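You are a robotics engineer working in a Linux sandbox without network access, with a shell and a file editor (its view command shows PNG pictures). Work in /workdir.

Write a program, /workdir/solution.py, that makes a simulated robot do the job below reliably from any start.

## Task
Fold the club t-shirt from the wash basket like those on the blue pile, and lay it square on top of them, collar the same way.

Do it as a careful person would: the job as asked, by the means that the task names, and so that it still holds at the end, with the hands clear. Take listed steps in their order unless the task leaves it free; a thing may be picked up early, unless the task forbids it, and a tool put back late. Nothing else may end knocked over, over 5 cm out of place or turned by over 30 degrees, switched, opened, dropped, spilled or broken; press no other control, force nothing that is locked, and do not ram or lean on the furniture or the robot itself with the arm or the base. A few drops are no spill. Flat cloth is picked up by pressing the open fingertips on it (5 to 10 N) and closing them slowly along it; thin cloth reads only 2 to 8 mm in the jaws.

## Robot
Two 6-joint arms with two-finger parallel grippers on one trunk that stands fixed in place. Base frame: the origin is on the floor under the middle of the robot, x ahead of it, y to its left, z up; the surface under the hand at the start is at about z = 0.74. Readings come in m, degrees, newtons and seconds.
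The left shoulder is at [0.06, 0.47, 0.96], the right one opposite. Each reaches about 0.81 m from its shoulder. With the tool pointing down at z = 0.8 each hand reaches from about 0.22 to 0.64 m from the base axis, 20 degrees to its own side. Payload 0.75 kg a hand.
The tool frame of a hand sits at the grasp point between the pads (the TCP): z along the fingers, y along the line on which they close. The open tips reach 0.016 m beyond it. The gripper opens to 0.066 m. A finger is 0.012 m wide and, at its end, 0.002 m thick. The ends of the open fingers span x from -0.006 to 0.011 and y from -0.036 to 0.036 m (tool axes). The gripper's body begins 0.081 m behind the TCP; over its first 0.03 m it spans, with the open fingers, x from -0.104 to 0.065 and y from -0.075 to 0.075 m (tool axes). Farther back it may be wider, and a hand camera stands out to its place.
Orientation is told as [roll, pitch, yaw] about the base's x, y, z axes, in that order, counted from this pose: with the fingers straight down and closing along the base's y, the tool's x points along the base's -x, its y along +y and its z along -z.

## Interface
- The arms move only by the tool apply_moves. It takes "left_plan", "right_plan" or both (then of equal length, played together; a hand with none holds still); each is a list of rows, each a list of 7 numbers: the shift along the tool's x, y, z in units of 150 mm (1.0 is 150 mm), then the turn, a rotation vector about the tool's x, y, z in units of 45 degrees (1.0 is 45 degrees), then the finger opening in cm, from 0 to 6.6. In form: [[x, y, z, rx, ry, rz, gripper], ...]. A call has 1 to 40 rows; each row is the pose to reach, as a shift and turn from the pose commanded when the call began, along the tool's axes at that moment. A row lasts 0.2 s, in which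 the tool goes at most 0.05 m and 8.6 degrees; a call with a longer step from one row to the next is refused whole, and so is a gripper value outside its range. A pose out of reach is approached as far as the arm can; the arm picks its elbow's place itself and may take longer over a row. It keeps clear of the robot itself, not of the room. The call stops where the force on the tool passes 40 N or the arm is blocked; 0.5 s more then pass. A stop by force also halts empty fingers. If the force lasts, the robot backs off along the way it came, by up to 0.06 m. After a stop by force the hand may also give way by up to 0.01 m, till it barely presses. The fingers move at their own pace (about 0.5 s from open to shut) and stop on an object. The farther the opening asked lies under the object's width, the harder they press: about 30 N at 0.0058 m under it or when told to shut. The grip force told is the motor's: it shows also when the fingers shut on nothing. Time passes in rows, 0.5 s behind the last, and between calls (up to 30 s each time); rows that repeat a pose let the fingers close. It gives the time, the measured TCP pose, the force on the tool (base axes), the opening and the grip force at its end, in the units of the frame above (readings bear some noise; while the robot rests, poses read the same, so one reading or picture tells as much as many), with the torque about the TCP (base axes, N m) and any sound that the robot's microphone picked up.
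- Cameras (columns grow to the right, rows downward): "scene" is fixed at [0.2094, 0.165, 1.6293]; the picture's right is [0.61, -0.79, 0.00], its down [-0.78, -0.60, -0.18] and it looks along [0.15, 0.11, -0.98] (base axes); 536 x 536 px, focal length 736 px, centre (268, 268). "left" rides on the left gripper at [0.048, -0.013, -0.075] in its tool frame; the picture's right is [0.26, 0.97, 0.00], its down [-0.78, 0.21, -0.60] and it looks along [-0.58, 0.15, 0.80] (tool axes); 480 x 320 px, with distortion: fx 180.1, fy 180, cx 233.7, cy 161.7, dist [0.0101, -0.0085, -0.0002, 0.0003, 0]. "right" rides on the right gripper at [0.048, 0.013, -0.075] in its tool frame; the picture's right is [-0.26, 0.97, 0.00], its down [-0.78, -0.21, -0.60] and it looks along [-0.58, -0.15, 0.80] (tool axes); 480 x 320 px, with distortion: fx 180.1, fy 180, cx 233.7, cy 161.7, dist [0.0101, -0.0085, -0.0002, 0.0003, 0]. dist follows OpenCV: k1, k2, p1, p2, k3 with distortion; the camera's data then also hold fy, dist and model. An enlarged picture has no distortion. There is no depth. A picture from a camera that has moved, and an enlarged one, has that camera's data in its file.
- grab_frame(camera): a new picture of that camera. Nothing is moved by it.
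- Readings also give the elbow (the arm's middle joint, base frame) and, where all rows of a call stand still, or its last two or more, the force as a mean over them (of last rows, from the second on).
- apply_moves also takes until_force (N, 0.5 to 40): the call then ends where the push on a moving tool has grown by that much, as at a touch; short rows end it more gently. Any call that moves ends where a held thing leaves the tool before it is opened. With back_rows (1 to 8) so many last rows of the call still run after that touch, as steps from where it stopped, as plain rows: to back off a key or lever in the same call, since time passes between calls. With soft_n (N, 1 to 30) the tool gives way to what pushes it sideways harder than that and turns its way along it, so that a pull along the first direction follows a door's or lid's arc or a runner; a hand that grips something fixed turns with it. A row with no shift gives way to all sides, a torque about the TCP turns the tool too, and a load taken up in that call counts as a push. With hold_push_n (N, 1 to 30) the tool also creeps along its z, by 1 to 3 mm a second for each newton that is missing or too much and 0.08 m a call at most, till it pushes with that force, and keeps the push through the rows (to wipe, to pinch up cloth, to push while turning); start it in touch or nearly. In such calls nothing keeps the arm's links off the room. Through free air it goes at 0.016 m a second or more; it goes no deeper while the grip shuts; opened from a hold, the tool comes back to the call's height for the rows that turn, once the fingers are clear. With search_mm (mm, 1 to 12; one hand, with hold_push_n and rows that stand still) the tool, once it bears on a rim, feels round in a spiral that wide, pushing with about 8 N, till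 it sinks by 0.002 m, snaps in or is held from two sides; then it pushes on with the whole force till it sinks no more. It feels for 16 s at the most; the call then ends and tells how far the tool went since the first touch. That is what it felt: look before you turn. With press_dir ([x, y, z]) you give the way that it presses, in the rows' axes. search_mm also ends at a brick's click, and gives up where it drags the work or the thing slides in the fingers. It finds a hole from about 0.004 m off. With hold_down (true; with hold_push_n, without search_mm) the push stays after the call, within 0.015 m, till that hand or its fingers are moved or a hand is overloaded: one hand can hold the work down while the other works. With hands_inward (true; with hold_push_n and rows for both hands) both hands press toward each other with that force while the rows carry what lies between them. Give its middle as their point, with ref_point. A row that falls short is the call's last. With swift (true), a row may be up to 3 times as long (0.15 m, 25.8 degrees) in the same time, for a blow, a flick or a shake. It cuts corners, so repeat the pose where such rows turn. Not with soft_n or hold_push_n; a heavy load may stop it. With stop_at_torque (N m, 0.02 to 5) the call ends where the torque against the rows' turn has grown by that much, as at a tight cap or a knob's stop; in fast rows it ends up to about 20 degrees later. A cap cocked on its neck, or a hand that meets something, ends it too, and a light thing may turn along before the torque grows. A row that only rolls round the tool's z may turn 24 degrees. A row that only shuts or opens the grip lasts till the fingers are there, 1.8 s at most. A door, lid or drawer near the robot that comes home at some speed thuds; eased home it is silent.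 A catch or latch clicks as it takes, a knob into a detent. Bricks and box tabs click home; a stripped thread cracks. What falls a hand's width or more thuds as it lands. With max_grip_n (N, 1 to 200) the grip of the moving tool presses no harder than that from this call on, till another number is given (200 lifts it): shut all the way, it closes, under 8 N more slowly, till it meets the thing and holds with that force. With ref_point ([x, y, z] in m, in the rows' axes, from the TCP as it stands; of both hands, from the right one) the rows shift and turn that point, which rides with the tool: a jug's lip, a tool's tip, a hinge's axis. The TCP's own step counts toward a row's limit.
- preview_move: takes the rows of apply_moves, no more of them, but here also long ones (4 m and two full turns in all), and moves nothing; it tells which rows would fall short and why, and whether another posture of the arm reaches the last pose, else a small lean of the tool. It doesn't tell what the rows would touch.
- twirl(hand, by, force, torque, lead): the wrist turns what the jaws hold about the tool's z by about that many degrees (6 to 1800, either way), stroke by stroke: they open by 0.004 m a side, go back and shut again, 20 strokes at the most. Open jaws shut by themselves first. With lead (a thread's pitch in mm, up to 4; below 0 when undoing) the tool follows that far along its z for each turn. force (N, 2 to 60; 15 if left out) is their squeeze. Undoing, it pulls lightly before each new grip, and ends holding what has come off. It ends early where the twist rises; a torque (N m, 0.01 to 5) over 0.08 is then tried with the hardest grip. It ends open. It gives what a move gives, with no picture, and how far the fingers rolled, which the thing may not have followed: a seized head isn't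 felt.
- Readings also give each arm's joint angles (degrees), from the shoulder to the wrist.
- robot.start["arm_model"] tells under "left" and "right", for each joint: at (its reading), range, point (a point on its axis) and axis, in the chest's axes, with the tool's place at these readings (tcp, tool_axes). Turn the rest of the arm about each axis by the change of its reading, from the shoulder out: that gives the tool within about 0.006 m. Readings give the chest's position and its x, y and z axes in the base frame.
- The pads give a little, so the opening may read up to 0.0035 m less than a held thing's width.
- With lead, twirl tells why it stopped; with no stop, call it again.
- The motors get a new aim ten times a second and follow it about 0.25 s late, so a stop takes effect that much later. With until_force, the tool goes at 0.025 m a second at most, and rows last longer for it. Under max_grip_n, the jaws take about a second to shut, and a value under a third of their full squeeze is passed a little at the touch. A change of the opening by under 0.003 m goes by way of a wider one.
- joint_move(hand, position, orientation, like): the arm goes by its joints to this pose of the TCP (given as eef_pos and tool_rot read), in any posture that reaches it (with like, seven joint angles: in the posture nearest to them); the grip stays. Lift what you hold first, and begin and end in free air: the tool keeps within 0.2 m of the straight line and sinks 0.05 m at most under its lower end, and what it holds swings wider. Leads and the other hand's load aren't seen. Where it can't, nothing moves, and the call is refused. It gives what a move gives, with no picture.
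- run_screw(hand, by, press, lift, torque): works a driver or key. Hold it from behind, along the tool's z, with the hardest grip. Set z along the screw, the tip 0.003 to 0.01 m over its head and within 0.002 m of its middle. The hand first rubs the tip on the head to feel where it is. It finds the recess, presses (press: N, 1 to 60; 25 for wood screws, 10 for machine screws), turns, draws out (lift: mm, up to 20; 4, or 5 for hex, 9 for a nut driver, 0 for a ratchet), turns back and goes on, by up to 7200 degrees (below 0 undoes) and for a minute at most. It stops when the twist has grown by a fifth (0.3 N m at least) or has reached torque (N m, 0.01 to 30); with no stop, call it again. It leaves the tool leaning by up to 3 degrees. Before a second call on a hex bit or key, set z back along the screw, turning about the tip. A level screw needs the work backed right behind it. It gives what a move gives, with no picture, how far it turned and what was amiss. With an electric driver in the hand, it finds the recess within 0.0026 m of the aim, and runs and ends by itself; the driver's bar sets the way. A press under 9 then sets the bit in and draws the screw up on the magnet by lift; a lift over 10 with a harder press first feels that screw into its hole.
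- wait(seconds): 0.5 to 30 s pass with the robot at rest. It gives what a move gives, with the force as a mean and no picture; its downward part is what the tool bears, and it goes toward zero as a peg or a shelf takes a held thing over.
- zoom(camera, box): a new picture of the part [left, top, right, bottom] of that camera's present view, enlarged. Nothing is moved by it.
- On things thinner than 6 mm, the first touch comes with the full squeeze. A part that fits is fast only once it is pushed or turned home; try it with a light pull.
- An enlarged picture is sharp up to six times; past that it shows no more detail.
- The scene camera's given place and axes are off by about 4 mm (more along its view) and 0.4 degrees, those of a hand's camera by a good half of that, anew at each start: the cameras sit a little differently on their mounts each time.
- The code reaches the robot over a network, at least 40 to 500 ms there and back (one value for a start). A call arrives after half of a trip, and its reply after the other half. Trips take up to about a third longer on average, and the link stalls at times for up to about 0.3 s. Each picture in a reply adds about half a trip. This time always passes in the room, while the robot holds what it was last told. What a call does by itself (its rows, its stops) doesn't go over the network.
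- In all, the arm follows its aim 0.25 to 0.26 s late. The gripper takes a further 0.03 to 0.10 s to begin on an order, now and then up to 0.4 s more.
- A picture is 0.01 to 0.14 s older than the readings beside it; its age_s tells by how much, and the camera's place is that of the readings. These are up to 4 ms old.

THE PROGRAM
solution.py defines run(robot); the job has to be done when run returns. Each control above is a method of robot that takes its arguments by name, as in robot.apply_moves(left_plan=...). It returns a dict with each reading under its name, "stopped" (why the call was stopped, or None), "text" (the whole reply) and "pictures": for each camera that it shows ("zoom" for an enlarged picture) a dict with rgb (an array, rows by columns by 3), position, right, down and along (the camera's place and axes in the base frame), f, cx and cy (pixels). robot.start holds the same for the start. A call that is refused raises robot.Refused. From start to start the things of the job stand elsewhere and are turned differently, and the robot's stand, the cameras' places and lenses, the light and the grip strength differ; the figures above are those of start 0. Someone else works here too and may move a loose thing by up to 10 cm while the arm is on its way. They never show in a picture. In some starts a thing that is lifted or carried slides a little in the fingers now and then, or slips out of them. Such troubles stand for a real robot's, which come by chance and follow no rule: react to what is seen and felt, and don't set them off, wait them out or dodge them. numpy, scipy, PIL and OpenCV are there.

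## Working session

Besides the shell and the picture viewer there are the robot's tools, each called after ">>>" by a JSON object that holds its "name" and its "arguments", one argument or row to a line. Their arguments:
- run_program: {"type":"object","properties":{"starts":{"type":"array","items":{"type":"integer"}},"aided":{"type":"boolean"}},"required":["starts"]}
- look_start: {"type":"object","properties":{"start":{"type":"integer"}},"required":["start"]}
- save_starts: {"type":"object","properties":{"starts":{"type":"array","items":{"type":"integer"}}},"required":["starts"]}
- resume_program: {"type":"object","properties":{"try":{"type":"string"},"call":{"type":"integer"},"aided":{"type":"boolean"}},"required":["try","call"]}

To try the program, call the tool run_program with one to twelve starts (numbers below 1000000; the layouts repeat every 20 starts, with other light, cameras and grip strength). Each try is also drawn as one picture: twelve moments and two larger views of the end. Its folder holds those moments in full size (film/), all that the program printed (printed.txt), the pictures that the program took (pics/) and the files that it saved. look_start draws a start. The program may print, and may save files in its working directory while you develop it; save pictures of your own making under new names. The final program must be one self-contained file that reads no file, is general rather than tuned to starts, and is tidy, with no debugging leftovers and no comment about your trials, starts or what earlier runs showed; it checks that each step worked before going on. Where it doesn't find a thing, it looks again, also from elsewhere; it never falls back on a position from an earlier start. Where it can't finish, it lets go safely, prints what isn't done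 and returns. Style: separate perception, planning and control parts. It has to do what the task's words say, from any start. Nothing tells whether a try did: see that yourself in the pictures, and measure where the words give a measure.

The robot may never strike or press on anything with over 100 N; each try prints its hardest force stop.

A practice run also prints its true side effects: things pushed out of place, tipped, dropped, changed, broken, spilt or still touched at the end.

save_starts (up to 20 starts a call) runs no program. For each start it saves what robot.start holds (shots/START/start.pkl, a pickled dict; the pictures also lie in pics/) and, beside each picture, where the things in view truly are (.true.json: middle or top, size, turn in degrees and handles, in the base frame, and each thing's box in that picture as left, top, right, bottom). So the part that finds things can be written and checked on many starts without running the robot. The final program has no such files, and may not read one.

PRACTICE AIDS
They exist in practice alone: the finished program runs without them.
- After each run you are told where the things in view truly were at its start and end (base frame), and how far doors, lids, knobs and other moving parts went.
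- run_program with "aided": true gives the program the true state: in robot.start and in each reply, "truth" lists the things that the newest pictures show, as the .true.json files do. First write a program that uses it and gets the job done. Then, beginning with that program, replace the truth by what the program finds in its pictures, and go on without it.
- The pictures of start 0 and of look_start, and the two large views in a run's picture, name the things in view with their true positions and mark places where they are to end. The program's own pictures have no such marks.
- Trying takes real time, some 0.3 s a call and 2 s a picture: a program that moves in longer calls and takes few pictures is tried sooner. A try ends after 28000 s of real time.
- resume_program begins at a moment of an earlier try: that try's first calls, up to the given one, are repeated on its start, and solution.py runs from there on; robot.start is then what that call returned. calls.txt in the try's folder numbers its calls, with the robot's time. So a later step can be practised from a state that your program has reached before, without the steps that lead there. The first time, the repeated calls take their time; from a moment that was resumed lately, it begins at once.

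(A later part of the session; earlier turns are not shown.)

```bash
cd /workdir && cat src/e_job.py
```

```text
# =============================================================================
# The job
# =============================================================================


def report(doing, setback):
    print(f'{doing}: {setback}'[:100])


class Job:
    """Each step looks first, acts on what it sees, and names the step that comes next."""

    MOST_STEPS, MOST_MISSES, MOST_FOLDS = 90, 8, 7

    def __init__(self, robot):
        self.hands = Hands(robot)
        self.table = self.plan = self.pile = self.pile_home = self.basket = self.basket_home = None
        self.shirt_xy = self.packet = self.top = None
        self.basket_away = self.pile_away = self.drawn_out = self.carried = False
        self.misses = self.smoothings = self.folds = self.shoves = self.pushes = 0
        self.veer, self.corrections = {}, []
        self.undone = 'the shirt is not folded on the pile'

    def run(self):
        if self.work(dbg_resume(self) or self.survey) or self.work(self.tidy_up) or True: return log('END', _dbg.get('clock'), self.undone)  #DBG
        self.work(self.survey)
        self.work(self.tidy_up)
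        if self.undone:
            print(f'Not done: {self.undone}.')
        for name, away in (('pile', self.pile_away), ('basket', self.basket_away)):
            if away:
                print(f'Not done: the {name} is not back in its place.')

    def work(self, step):
        """Take step after step. One that meets a setback, or a view that no fit suits, is taken again."""
        self.misses = 0
        for _ in range(self.MOST_STEPS):
            if dbg_step(self, step): return  #DBG
            try:
                step, self.misses = step(), 0
            except (Setback, ValueError, IndexError, cv2.error) as setback:
                report(step.__name__, setback)
                log('SETBACK', setback, '' if isinstance(setback, Setback) else __import__('traceback').format_exc())  #DBG
                self.misses += 1
                self.let_go()
            if step is None or self.misses > self.MOST_MISSES:
                return

    def let_go(self):
        """Put down whatever is still held, and lift the hands clear."""
        for arm in sorted(self.hands.arms, key=lambda arm: (arm.holding, -arm.p[2])):
            for _ in range(2):
                try:
                    self.hands.put_down(arm)
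                    break
                except Setback as setback:
                    report('letting go', setback)

    # --- looking ---

    def views(self, xy):
        """Views from high up to search through, beginning with the best one for a point."""
        hands, right = self.hands, self.hands.right
        for joints in lookouts(right.kinematics, xy):
            try:
                hands.travel({hands.left: REST['left'], right: right.kinematics.pose(joints, OPEN)})
                hands.pause()
                view = hands.view('right')
                _, usual = min(self.corrections, key=lambda c: length(c[0] - view.position), default=(None, None))
                register(view, self.table, self.basket, usual)
            except Setback as setback:
                report('looking', setback)
                continue
            self.corrections.append((view.position, view.correction[:3] @ view.axes))
            yield view

    def look(self, xy):
        for view in self.views(xy):
            return view
        raise Setback('the table is not in sight')

    def enlarged(self, view, xy):
        closer = self.hands.view('right', view.box_around(xy))
        closer.correct(view.correction)
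        return closer

    def check_fingers(self):
        """Strip off the shirt if it clings to a finger: then it shows there wherever the hand goes."""
        hands = self.hands
        in_all_views = all(view.cloth_at_tips for view in self.views(BETWEEN_HANDS))
        for arm in hands.arms if in_all_views else [hands.left]:
            if hands.view(arm.hand).cloth_at_tips:
                hands.strip_off(arm, *self.plan.stripping_poses(arm.hand))
                raise Setback('the shirt clung to a finger')

    def see_shirt(self, thickness, expected=BETWEEN_HANDS):
        """The shirt from a view that shows all of it. If there is none, it may cling to a hand."""
        best = None
        for view in self.views(expected):
            for cloth in find_cloths(view, self.table, thickness, self.pile)[:1]:
                closer = self.enlarged(view, cloth.cells[::9])
                cloth = (find_cloths(closer, self.table, thickness, self.pile) + [cloth])[0]
                cloth.view = closer  #DBG
                if best is None or cloth.area > best.area:
                    best = cloth
                if cloth.hidden_edge < (0.12 if thickness == FLAT else 0.05) and cloth.area > 0.9 * best.area:
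                    return cloth
        self.check_fingers()
        if best is None:
            raise Setback('the shirt is not in sight')
        return best

    def see_pile(self, thickness=PILE):
        """Measure the pile: the cloth that lies nearest to where it is expected."""
        expected = np.array([0.4, self.table.left - 0.95]) if self.pile is None else self.pile.place.xy

        def found(view):
            cloths = find_cloths(view, self.table, thickness)
            cloth = min(cloths, key=lambda cloth: cloth.distance(expected), default=None)
            return cloth if cloth and cloth.distance(expected) < 0.3 and cloth.hidden_edge < 0.08 else None

        for view in self.views(expected):
            cloth = found(view)
            if cloth:
                closer = self.enlarged(view, cloth.cells[::9])
                pile = Folded(found(closer) or cloth, self.pile and self.pile.place.yaw)
                show_folded('pile' if thickness == PILE else 'top', closer, pile, self.pile)  #DBG
                if (pile.emblem or thickness == STACK) and 0.18 < pile.long < Planner.SHORTEST_STRIP:
                    return pile
        raise Setback('the pile is not in sight')

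    def follow(self, *things):
        """Find folded things again, all from one pose so that their places agree; None if one is lost."""
        for view in self.views(np.mean([thing.place.xy for thing in things], axis=0)):
            found = [thing.follow(self.enlarged(view, thing.surroundings(0.06)), self.table) for thing in things]
            if all(found):
                show_pair(found[0].cloth.view, found[0], found[-1])  #DBG
                return found
        return None

    def faults(self, folded, passed_before=False):
        """The flaws that are worth folding anew for; the more folds were made, the fewer are."""
        limit = (0.92 + 0.08 * self.folds) * (1.7 if passed_before else 1.0)
        log('NOTE', ', '.join(f'{k} {v:.1f}' for k, v in flaws(folded, self.pile).items() if v > 0.75) or 'fine')  #DBG
        return [name for name, share in flaws(folded, self.pile).items() if share > limit]

    def see_left_edge(self, fixed):
        """Find the table's left edge beyond the basket: in the fixed view, or else from the hand."""
        left = find_edge(fixed, 'left', self.basket.xy[1] + 0.37, 0.25)
        if left is not None:
            return left
        for view in self.views(self.basket.xy):
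            basket = find_basket(view, self.basket.xy)
            left = basket and find_edge(view, 'left', basket.xy[1] + 0.37, 0.25)
            if left is not None:
                return left + self.basket.xy[1] - basket.xy[1]
        raise Setback("the table's left edge is not in sight")

    def see_basket(self):
        """Find the basket near where it should be; the more often that failed, the farther round it."""
        for view in self.views(self.basket.xy):
            basket = find_basket(view, self.basket.xy, min(0.22 + 0.15 * self.misses, 0.7))
            show('basket', view, Patch.around(self.basket.xy, 0.32, 0.0025), None, [basket.to_table(basket_rim())] if basket else [], h=0.06)  #DBG
            if basket:
                self.basket = basket
                return
        raise Setback('the basket is not in sight')

    # --- moving things about ---

    def line_up(self, place):
        """Slide the folded shirt in line with a pile at that place, if need be. Tells whether it was moved."""
        route = self.plan.staging_route(self.packet, self.pile, place, 1 + 0.2 * (self.shoves + self.misses))
        if not route:
            return False
        arm, path = self.hands.right, self.plan.shove_path(route)
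        self.hands.bear_on(path[0])
        self.shoves += len(route) == 2
        try:
            self.hands.shove(path)
        finally:
            turned = wrap(bearing(arm.axes[:2, 1]) - bearing(path[0].axes[:2, 1]))
            self.packet.place = Place(arm.p[:2], route[0].yaw + turned).shifted(*-Planner.THICK_END)
        return True

    def push_pile(self, goal, first_slack=0.9):
        """Push the pile, with what lies on it, to the goal, learning on the way how it answers to the hand."""
        aim, route, manner = goal, None, None
        for slack in np.minimum(np.linspace(first_slack, 1.5, 16) + 0.25 * self.misses, 1.6):
            self.top, = self.follow(self.top) or [self.see_pile(self.top.thickness)]
            self.pile.place = place = self.top.place
            aside = place.xy[1] - goal.xy[1]
            if route: log('NOTE', f'push err {((place.xy - route[-1].xy) * 1000).round().astype(int)} {place.yaw - route[-1].yaw:.1f}')  #DBG
            if route and length(route[-1].xy - route[0].xy) > 0.1:
                self.veer[manner] = np.clip(self.veer[manner] + 0.7 * (place.yaw - route[-1].yaw), -7, 7)
            if route and abs(route[-1].xy[1] - aim.xy[1]) < 0.01:
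                aim = aim.shifted(0, np.clip(-aside, -0.02, 0.02))
            if length(place.xy - goal.xy) < 0.026 * slack and abs(place.yaw - goal.yaw) < 8 * slack:
                return
            run_up = goal.shifted(0, 0.16 * np.sign(-0.3 - goal.xy[1]))
            hand, route = self.plan.push_route(place, run_up if abs(aside) < 0.016 else aim)
            arm, manner = getattr(self.hands, hand), (hand, route[-1].xy[1] > place.xy[1])
            path = self.plan.push_path(arm.kinematics, route, self.pile.wide, self.veer.setdefault(manner, 0.0))
            floor = self.hands.set_down(arm, path[0], self.top.thickness)
            self.pile_away = True
            try:
                self.hands.push(arm, path[1:], floor)
            finally:
                reached = np.argmin([length((pose.p - arm.p)[:2]) for pose in path[1:]])
                self.pile.place = self.top.place = (route + route[-1:])[reached]
        raise Setback('the pile does not go where it is pushed')

    def slide_basket(self, goal):
        """Slide the basket by its near wall as far toward the goal as one hand can."""
        hands = self.hands
        hand, route = self.plan.basket_route(self.basket, goal)
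        arm = getattr(hands, hand)
        wall = at(route[0].xy, 0.042)
        axes = arm.kinematics.level(wall, route[0].yaw + (90 if hand == 'right' else -90), 10)
        hands.hover({arm: Pose(wall, axes, 5.0)}, 0.06)
        if not self.basket_away:
            now = find_basket(hands.view('scene'), self.basket.xy) or self.basket
            if length(now.xy - self.basket.xy) > 0.012 or abs(now.yaw - self.basket.yaw) > 6:
                self.basket = self.basket_home = now
                raise Setback('the basket has been moved')
        lag = arm.lag
        hands.move({arm: [Pose(wall - lag), Pose(opening=SHUT)]}, 0.025)
        if not arm.holding:
            raise Setback("the basket's wall was missed")
        self.basket_away = True
        poses = [Pose(at(place.xy, 0.05) - lag, turn(UP, place.yaw - route[0].yaw) @ axes) for place in route]
        try:
            hands.move({arm: poses + [Pose(poses[-1].p - 0.008 * UP)]}, 0.035)
        finally:
            self.basket = Place(arm.p[:2], route[-1].yaw).shifted(BASKET_SIZE[0] / 2)
        hands.release([arm], 3.5)

    # --- the steps ---

    def survey(self):
        """Find the table, the basket and the pile."""
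        hands = self.hands
        lookout = lookouts(hands.right.kinematics, (0.5, -0.7))[0]
        hands.travel({hands.left: REST['left'], hands.right: hands.right.kinematics.pose(lookout, OPEN)})
        fixed = hands.view('scene')
        self.table = Table(find_edge(fixed, 'near', 0.25, 0.2))
        if self.table.near is None:
            raise Setback('the table is not in sight')
        ahead = Place(np.array([self.table.near + 0.25, 0.0]), 0.0)
        self.basket = find_basket(fixed, ahead.xy, 0.4) or ahead
        if self.basket is ahead:
            self.see_basket()
        self.table = Table(self.table.near, self.see_left_edge(fixed))
        self.plan = Planner(hands.left.kinematics, hands.right.kinematics, self.table)
        self.basket_home = self.basket
        self.pile = self.see_pile()
        self.pile_home = self.pile.place
        log(self.table)  #DBG
        return self.park_basket

    def park_basket(self):
        if self.basket_away or self.misses:
            self.see_basket()
        if not self.basket_away:
            self.basket_home = self.basket
        if length(self.basket.xy - self.plan.parking.xy) < 0.05:
            self.shirt_xy = self.basket.xy
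            return self.spread
        self.slide_basket(self.plan.parking)
        return self.park_basket

    def take_out(self, cloth):
        """Grasp the top of the heap in the basket and draw it out over the table."""
        hands, arm = self.hands, self.hands.right
        xy = self.basket.to_table(np.clip(self.basket.to_own(cloth.centre), -0.05, 0.05))
        top = Pose(at(xy, 0.07), arm.kinematics.level(at(xy, 0.07), 0, 60), 6.0)
        hands.hover({arm: top}, 0.06)
        for deeper in (0, 0.02, 0.036):
            hands.move({arm: [Pose(top.p - deeper * UP, opening=6.0), Pose(opening=SHUT)]}, 0.025)
            if arm.holding:
                return hands.drag(arm, self.plan.drag_path(0.3, self.pile))
        raise Setback('the shirt in the basket was missed')

    def spread(self):
        """One move toward a shirt that lies flat, front up, with its hem to the left."""
        hands, plan = self.hands, self.plan
        cloth = self.see_shirt(FLAT, self.shirt_xy)
        self.shirt_xy = BETWEEN_HANDS
        if np.all(np.abs(self.basket.to_own(cloth.centre)) < BASKET_SIZE / 2):
            self.drawn_out = None
            self.take_out(cloth)
            return self.spread
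        lie = read_lie(cloth)
        moves = plan.spreading_moves(lie, self.drawn_out, self.smoothings)
        if not moves:
            raise OutOfReach('the shirt is out of reach')
        move = moves[self.misses // 2 % len(moves)]
        show_lie(self, lie, move)  #DBG
        hands.pinch(dict(zip(hands.arms[::-1], move.grips[::-1])), cloth)
        self.drawn_out = move.name == 'drag'
        if plan.fold_grips(lie):
            self.smoothings = 0 if move.name == 'fold' else self.smoothings + 1
        if move.name == 'drag':
            hands.drag(hands.right, plan.drag_path(0.5, self.pile))
        elif move.name == 'fold':
            hands.lay(plan.thirds_path(hands.span + 0.012), 0.03, 4.0, 0.01)
            self.folds += 1
            return self.halve
        else:
            hands.lay(plan.lay_path(move, hands.span))
        return self.spread

    def halve(self):
        """Fold the strip in half."""
        hands = self.hands
        strip = Folded(self.see_shirt(STRIP), Planner.STRIP_BEARING)
        show_folded('strip', strip.cloth.view, strip)  #DBG
        if strip.long < Planner.SHORTEST_STRIP:
            return self.stage
        if self.faults(strip) or self.misses > 2:
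            return self.spread
        grips, path = self.plan.half_fold(strip, self.pile)
        shifts = hands.pinch(dict(zip(hands.arms, grips)), strip.cloth)
        hands.lay(shifted(path, shifts), 0.03, 4.0, 0.01, -0.03 * strip.place.axes[0])
        return self.stage

    def stage(self):
        """Turn the folded shirt's collar the pile's way and slide it to where both hands reach its fold."""
        slid = self.packet is not None
        expected = self.packet.place if slid else Place(BETWEEN_HANDS, Planner.STRIP_BEARING)
        self.packet = Folded(self.see_shirt(PACKET, expected.xy), expected.yaw)
        show_folded('packet', self.packet.cloth.view, self.packet)  #DBG
        if self.faults(self.packet, slid) or self.packet.long > Planner.SHORTEST_STRIP or self.misses > 3:
            self.packet = None
            return self.spread
        if self.line_up(self.plan.meeting):
            return self.stage
        self.pile = self.top = self.see_pile()
        self.pile_home, self.shoves = self.pile_home if self.pushes else self.pile.place, 0
        return self.fetch_pile

    def fetch_pile(self):
        """Bring the pile within reach of both hands."""
        self.pushes += 1
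        self.push_pile(self.plan.meeting_place(self.packet))
        return self.stack

    def stack(self):
        """Line the folded shirt up with the pile's collar, then draw it onto the pile."""
        hands, plan = self.hands, self.plan
        packet, pile = self.follow(self.packet, self.pile) or (None, None)
        if packet is None or length(packet.place.xy - pile.place.xy) < pile.long - 0.02 or self.misses > 4:
            return self.inspect if self.carried else self.start_over
        self.packet, self.pile = packet, pile
        if self.line_up(pile.place):
            return self.stack
        shifts = hands.pinch(dict(zip(hands.arms, plan.stack_grips(packet))), packet.cloth)
        path = shifted(plan.stack_path(packet, pile, [arm.told.axes for arm in hands.arms]), shifts)
        self.carried = True
        hands.lay(path, 0.03, 4.0, 0.01, -0.012 * pile.place.axes[0])
        return self.inspect

    def inspect(self):
        """Check that the shirt lies neatly on the pile."""
        self.check_fingers()
        astray = find_cloths(self.look(self.pile.place.xy), self.table, STACK, self.pile)
        if not astray:
            self.top = self.see_pile(STACK)
            if self.top.emblem: log('NOTE', 'on pile', (1000 * (self.pile.neck.to_own(self.top.neck.to_table(self.top.emblem.xy)) - EMBLEM)).round())  #DBG
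        faults = ['beside the pile'] if astray else self.faults(self.top, not self.pile_away)
        if faults and self.folds < self.MOST_FOLDS:
            return self.start_over
        self.undone = faults and 'the shirt does not lie neatly on the pile (' + ', '.join(faults) + ')'
        return self.return_pile if self.pile_away else None

    def return_pile(self):
        self.push_pile(self.pile_home)
        self.pile_away = False
        return self.inspect if self.carried else self.spread

    def tidy_up(self):
        """Bring the pile back to its place, and the basket too unless the shirt may lie in its way."""
        if self.pile_away:
            self.return_pile()
        return self.return_basket if self.basket_away and not self.undone else None

    def return_basket(self):
        self.see_basket()
        if length(self.basket.xy - self.basket_home.xy) < 0.025 and abs(self.basket.yaw - self.basket_home.yaw) < 12:
            self.basket_away = False
            return self.check_pile
        self.slide_basket(self.basket_home)
        return self.return_basket

    def check_pile(self):
        """See that the basket has not moved the pile in passing."""
        self.push_pile(self.pile_home, 1.35)
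        self.pile_away = False

    def start_over(self):
        """Take the shirt away from the pile, to spread and fold it anew."""
        hands, arm = self.hands, self.hands.right
        view = self.look(self.pile.place.xy)
        loose = find_cloths(view, self.table, PILE, self.pile)
        if not loose and not self.carried:
            raise Setback('the shirt is not in sight')
        grip = self.plan.retrieving_grip(loose[0] if loose else None, self.pile)
        for cloth in find_cloths(view, self.table, PILE)[:1]:
            hands.pinch({arm: grip}, cloth)
            hands.drag(arm, self.plan.retrieving_path())
        self.packet, self.top, self.drawn_out, self.carried = None, self.pile, None, False
        return self.return_pile


def run(robot):
    Job(robot).run()
```

```bash
cd /workdir && cat src/d_control.py
```

```text
# =============================================================================
# Control
# =============================================================================


class Arm:
    """One arm's last readings and the pose it was last told."""

    def __init__(self, hand, reply):
        self.hand, self.kinematics = hand, Kinematics(hand)
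        self.read(reply)
        self.told = Pose(self.p + 0.006 * UP, TOOL_DOWN, OPEN)
        self.told_is_guess = True
        self.table_offset, self.tare = 0.002, 0.0

    def read(self, reply):
        self.p = np.array(reply[f'{self.hand}_eef_pos'])
        turned = Rotation.from_euler('xyz', reply[f'{self.hand}_tool_rot'], degrees=True)
        self.axes = turned.as_matrix() @ TOOL_DOWN
        self.gap = reply[f'{self.hand}_finger_gap']
        self.force = np.array(reply[f'{self.hand}_ft_force'])
        self.joints = list(reply[f'{self.hand}_joint angles'])

    @property
    def lag(self):
        return self.p - self.told.p

    @property
    def load(self):
        """How much harder the hand bears down than when it last hovered."""
        return self.force[2] - self.tare

    @property
    def holding(self):
        return self.told.opening == SHUT and self.gap > 0.0007

    def row(self, pose):
        shift = self.told.axes.T @ (pose.p - self.told.p) / 0.15
        swing = Rotation.from_matrix(self.told.axes.T @ pose.axes).as_rotvec(degrees=True) / 45
        return [float(value) for value in (*shift, *swing, pose.opening)]

    def raised(self, height, xy=(0, 0)):
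        return Pose(self.told.p + [*xy, height])


class Hands:
    """Moves the arms, takes the pictures, and checks each grip."""

    def __init__(self, robot):
        self.robot = robot
        self.left, self.right = Arm('left', robot.start), Arm('right', robot.start)
        self.arms = self.left, self.right

    @property
    def span(self):
        return length((self.left.p - self.right.p)[:2])

    def other(self, arm):
        return self.left if arm is self.right else self.right

    def play(self, paths, swift=False):
        """Run one pose a row for each arm. A call that ends early is a setback."""
        count = max(len(path) for path in paths.values())
        paths = {arm: path + path[-1:] * (count - len(path)) for arm, path in paths.items()}
        for first in range(0, count, 40):
            chunks = {arm: path[first:first + 40] for arm, path in paths.items()}
            plans = {f'{arm.hand}_plan': [arm.row(pose) for pose in chunk] for arm, chunk in chunks.items()}
            t0 = _time.time()  #DBG
            try:
                reply = self.robot.apply_moves(swift=swift, **plans)
            except self.robot.Refused as refusal:
                raise Setback(f'a move was refused: {refusal}') from refusal
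            trouble = reply['stopped'] or 'out of reach' in reply['text'] and 'a pose was out of reach'
            for arm in self.arms:
                arm.read(reply)
            for arm, chunk in chunks.items():
                opening = SHUT if arm.gap < 0.012 else min(100 * arm.gap, OPEN)
                arm.told = Pose(arm.p, arm.axes, opening) if trouble else chunk[-1]
                arm.told_is_guess |= bool(trouble)
                log(f"  {reply['clock']:.1f} {arm.hand[0]} {chunk[-1].p} e{((arm.p - chunk[-1].p) * 1000).round().astype(int)} F{arm.force.round().astype(int)} tilt {np.degrees(np.arccos(-arm.told.axes[2, 2].clip(-1, 1))):.0f} gap {arm.gap * 1000:.1f} q{np.delete(reply[arm.hand + '_joint angles'], 2).round().astype(int)} t{_time.time() - t0:.0f}")  #DBG
            _dbg['clock'] = reply['clock']; _dbg['calls'] = _dbg.get('calls', 0) + 1  #DBG
            if trouble: log('TEXT', [l for l in reply['text'].splitlines() if not l.startswith(('left_', 'right_', 'chest', 'clock', 'truth'))])  #DBG
            arrived = all(length(arm.p - path[-1].p) < 0.025 for arm, path in chunks.items())
            if trouble and not (arrived and (swift or not reply['stopped'])):
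                raise Setback(trouble)

    def anchor(self, arm):
        """Rows count from the pose last commanded. Where that is not known, command the present one."""
        angles = Rotation.from_matrix(arm.axes @ TOOL_DOWN).as_euler('xyz', degrees=True)
        here = Pose(arm.p + 0.01 * UP, arm.axes, arm.told.opening)
        try:
            reply = self.robot.joint_move(hand=arm.hand, position=here.p.tolist(), orientation=angles.tolist(),
                                          like=arm.joints)
        except self.robot.Refused as refusal:
            log('ANCHOR refused', refusal)  #DBG
            return
        arm.read(reply)
        log('ANCHOR', arm.hand, reply['clock'], reply['stopped'], ((arm.p - here.p) * 1000).round(), angle_between(arm.axes, here.axes))  #DBG
        arm.told, arm.told_is_guess = here, bool(reply['stopped'])

    def move(self, goals, step=0.04):
        """Go in straight lines through the goals, of which each arm has the same number."""
        paths = {arm: [arm.told] for arm in goals}
        for leg in zip(*goals.values()):
            count = 1
            while True:
                lines = {arm: arm.kinematics.line(paths[arm][-1], goal, count)
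                         for arm, goal in zip(goals, leg)}
                excess = max(coarseness(paths[arm][-1:] + lines[arm], step, 8.0) for arm in goals)
                if excess <= 1:
                    break
                if count > 60:
                    raise OutOfReach('no smooth way leads there')
                count = max(count + 1, int(count * excess))
            for arm in goals:
                paths[arm] += lines[arm]
        self.play({arm: path[1:] for arm, path in paths.items()})

    def move_both(self, pairs, step=0.04):
        self.move(dict(zip(self.arms, zip(*pairs))), step)

    def travel(self, goals):
        """Take empty hands quickly through free air. Near each other they only draw in or reach out."""
        ends = [goals.get(arm, arm.told).p for arm in self.arms]
        crowded = length(self.left.p - self.right.p) < 0.28, length(ends[0] - ends[1]) < 0.38
        paths = {}
        for arm, goal in goals.items():
            if arm.told_is_guess:
                self.anchor(arm)
            if coarseness([arm.told, goal], 0.002, 0.5) > 1 or goal.opening != arm.told.opening:
                paths[arm] = arm.kinematics.flight(arm.told, goal, *crowded)
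        if paths:
            self.play(paths, swift=True)

    def pause(self):
        """Let the arms come to rest."""
        self.robot.wait(seconds=0.6)

    def view(self, camera, box=None):
        try:
            reply = self.robot.grab_frame(camera=camera) if box is None else self.robot.zoom(camera=camera, box=box)
        except self.robot.Refused as refusal:
            raise Setback(f'a picture was refused: {refusal}') from refusal
        picture = reply['pictures'][camera if box is None else 'zoom']
        note_truth(reply)  #DBG
        if camera == 'scene':
            return View(picture)
        return View(picture, camera, getattr(self, camera).told.opening)

    def hover(self, spots, above):
        """Bring each hand to that height over its spot.

        It comes down last so that it lags little, and two hands close in on each other only slowly.
        """
        ends = [spot.p for spot in spots.values()]
        short = 0.07 if 0 < length(ends[0] - ends[-1]) < 0.36 else 0.0
        self.travel({arm: spot._replace(p=spot.p + [*-short * heading(arm.kinematics.azimuth(spot.p)), above + 0.07])
                     for arm, spot in spots.items()})
        self.move({arm: [spot._replace(p=spot.p + above * UP)] for arm, spot in spots.items()})
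        for arm in spots:
            arm.tare = arm.force[2]

    def press(self, points, force=6.0):
        """Lower the hovering hands onto the points until the fingertips bear on what is there."""
        sag = {arm: arm.lag[2] for arm in points}

        def over(arm, height):
            return Pose(points[arm] - [*arm.lag[:2], sag[arm]] + height * UP)

        self.move({arm: [over(arm, arm.p[2] - p[2]), over(arm, 0.016)] for arm, p in points.items()}, 0.03)
        free = {arm: arm.force[2] for arm in points}
        sag = {arm: min(sag[arm], arm.lag[2]) for arm in points}
        self.move({arm: [over(arm, arm.table_offset - 0.002)] for arm in points}, 0.012)
        for _ in range(8):
            light = [arm for arm in points if arm.force[2] - free[arm] < force - 2.5]
            if not light:
                break
            self.move({arm: [arm.raised(-0.0028)] for arm in light})
        else:
            raise Setback('the fingers met nothing')
        excess = {arm: arm.force[2] - free[arm] - force for arm in points}
        if max(excess.values()) > 3:
            self.move({arm: [arm.raised(excess[arm] / 2500)] for arm in points if excess[arm] > 3})

    def correction(self, arm, cloth, xy):
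        """How far from a point of the map the hovering hand's own camera finds the cloth."""
        shift, misfit = shift_seen(self.view(arm.hand), cloth, xy)
        log('shift', arm.hand, shift, round(float(misfit), 3))  #DBG
        if misfit > 0.2:
            raise Setback('the cloth is not where it was seen')
        return np.append(shift, 0)

    def pinch(self, grips, cloth):
        """Pinch up cloth at the grips, each corrected by a close look; gives the corrections."""
        spots = {}
        for arm, grip in grips.items():
            axes = arm.kinematics.grip_axes(grip)
            spots[arm] = Pose(at(grip.xy, grip.height + tip_drop(axes, grip.opening)), axes, grip.opening)
        self.hover(spots, 0.035 + cloth.cover.thickness)
        points = {arm: spots[arm].p + self.correction(arm, cloth, grip.xy) for arm, grip in grips.items()}
        self.press(points, max(grip.force for grip in grips.values()))
        self.move({arm: [Pose(opening=SHUT)] for arm in grips})
        for arm, grip in grips.items():
            if arm.gap < grip.bulk:
                deeper = arm.raised(-0.0015 if arm.force[2] < grip.force + 2 else 0.0)
                self.move({arm: [deeper._replace(opening=grip.opening + 0.6), Pose(opening=SHUT)]})
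            arm.table_offset = np.clip(arm.p[2] - points[arm][2], -0.006, 0.008)
        if not all(arm.holding for arm in grips):
            raise Setback('a pinch came up empty')
        return [points[arm] - spots[arm].p for arm in grips]

    def release(self, arms, opening=5.0, apart=0.0, onward=(0, 0)):
        """Open the hands, brush the pinched cloth over by moving onward, and lift them off, drawing apart."""
        away = apart * unit((self.left.told.p - self.right.told.p)[:2])
        self.move({arm: [Pose(opening=opening), arm.raised(0.004, onward),
                         arm.raised(0.12, onward + (away if arm is self.left else -away))] for arm in arms})

    def put_down(self, arm):
        """Lower what the hand may still hold onto the table, and lift the hand clear."""
        other = self.other(arm)
        if arm.holding and arm.p[2] > TABLE_Z + 0.17:
            if not other.holding:
                self.travel({other: REST[other.hand]})
            self.move({arm: [Pose(at(arm.p if other.holding else BETWEEN_HANDS, 0.07))]})
        if arm.p[2] < TABLE_Z + 0.27:
            self.move({arm: [arm.raised(0.01)]})
            self.release([arm], max(arm.told.opening, 4.0))

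    def strip_off(self, arm, trail, spot):
        """Pull off cloth that clings to a finger: trail it, hold it down with the other hand and draw away."""
        other = self.other(arm)
        self.travel({other: REST[other.hand]})
        self.travel({arm: trail[0]})
        self.move({arm: trail[1:]})
        self.hover({other: spot}, 0.05)
        self.press({other: spot.p + 0.006 * UP})
        self.move({other: [Pose(opening=SHUT)]})
        self.move({arm: [Pose(arm.told.p - 0.2 * arm.told.axes[:, 2])]}, 0.015)
        self.release([other])

    def drag(self, arm, path):
        """Hang what the hand holds at the head of the path and draw it out along the rest."""
        if arm.told.p[2] < TABLE_Z + 0.25:
            self.move({arm: [Pose(at(arm.told.p, 0.25))]}, 0.048)
        self.play({arm: arm.kinematics.sweep(arm.told, path[0], 0.048, 8.3)})
        self.move({arm: path[1:]}, 0.045)
        self.release([arm], 6.0)

    def lay(self, path, step=0.04, opening=5.0, apart=0.03, onward=(0, 0)):
        """Hang what both hands hold at the head of the path and lay it down along the rest."""
        self.move_both(path[:2])
        self.move_both(path[2:], step)
        self.release(self.arms, opening, apart, onward)

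    def bear_on(self, spot):
        """Press the open right hand on the folded shirt."""
        self.hover({self.right: spot}, 0.05)
        self.press({self.right: spot.p + 0.013 * UP})

    def shove(self, path):
        """Slide what the right hand bears on, at the head of the path, along the rest."""
        arm = self.right
        offset, lag = arm.told.p - path[0].p, arm.lag
        for pose in path[1:]:
            offset += np.clip((arm.load - 6) / 1500, -0.004, 0.004) * UP
            self.move({arm: [pose._replace(p=pose.p + offset)]}, 0.03)
        short = (lag - arm.lag)[:2]
        self.move({arm: [arm.raised(0.0, short), arm.raised(0.11, short)]})

    def set_down(self, arm, pose, obstacle):
        """Lower the open hand beside a thing of that height; gives how far over the pose it felt the table."""
        self.hover({arm: pose}, 0.035 + obstacle)
        sag = -arm.lag[2]
        for height in (0.045, 0.028, 0.012, 0.005, 0.0, -0.003, -0.006):
            self.move({arm: [Pose(pose.p + (height + sag) * UP)]}, 0.02)
            above = arm.p[2] - pose.p[2]
            sag = -arm.lag[2] if height > 0.04 else sag
            if arm.load > 6 and above > 0.014:
                raise Setback('the fingers came down on something')
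            if arm.load > 3 and above <= 0.014:
                break
        return max(above, -0.004)

    def push(self, arm, path, floor):
        """Run the open hand along the path a little over the felt table, easing it where its tips drag."""
        relief, sag = floor + 0.0045, 0.02 * arm.kinematics.radius(arm.p)
        self.move({arm: [Pose(np.append(arm.told.p[:2], path[0].p[2] + relief + sag))]})
        for pose in path:
            self.move({arm: [pose._replace(p=pose.p + (relief + sag) * UP)]}, 0.025)
            above, sag = arm.p[2] - pose.p[2], -arm.lag[2]
            if arm.load > 4.5 and above > floor + 0.012 and pose is not path[-1]:
                raise Setback('the fingers rode up on the pile')
            if arm.load > 3.5:
                sag += (arm.load - 2) / 1800
                relief = np.clip(above, relief, floor + 0.008)
        self.move({arm: [arm.raised(0.14)]})
```

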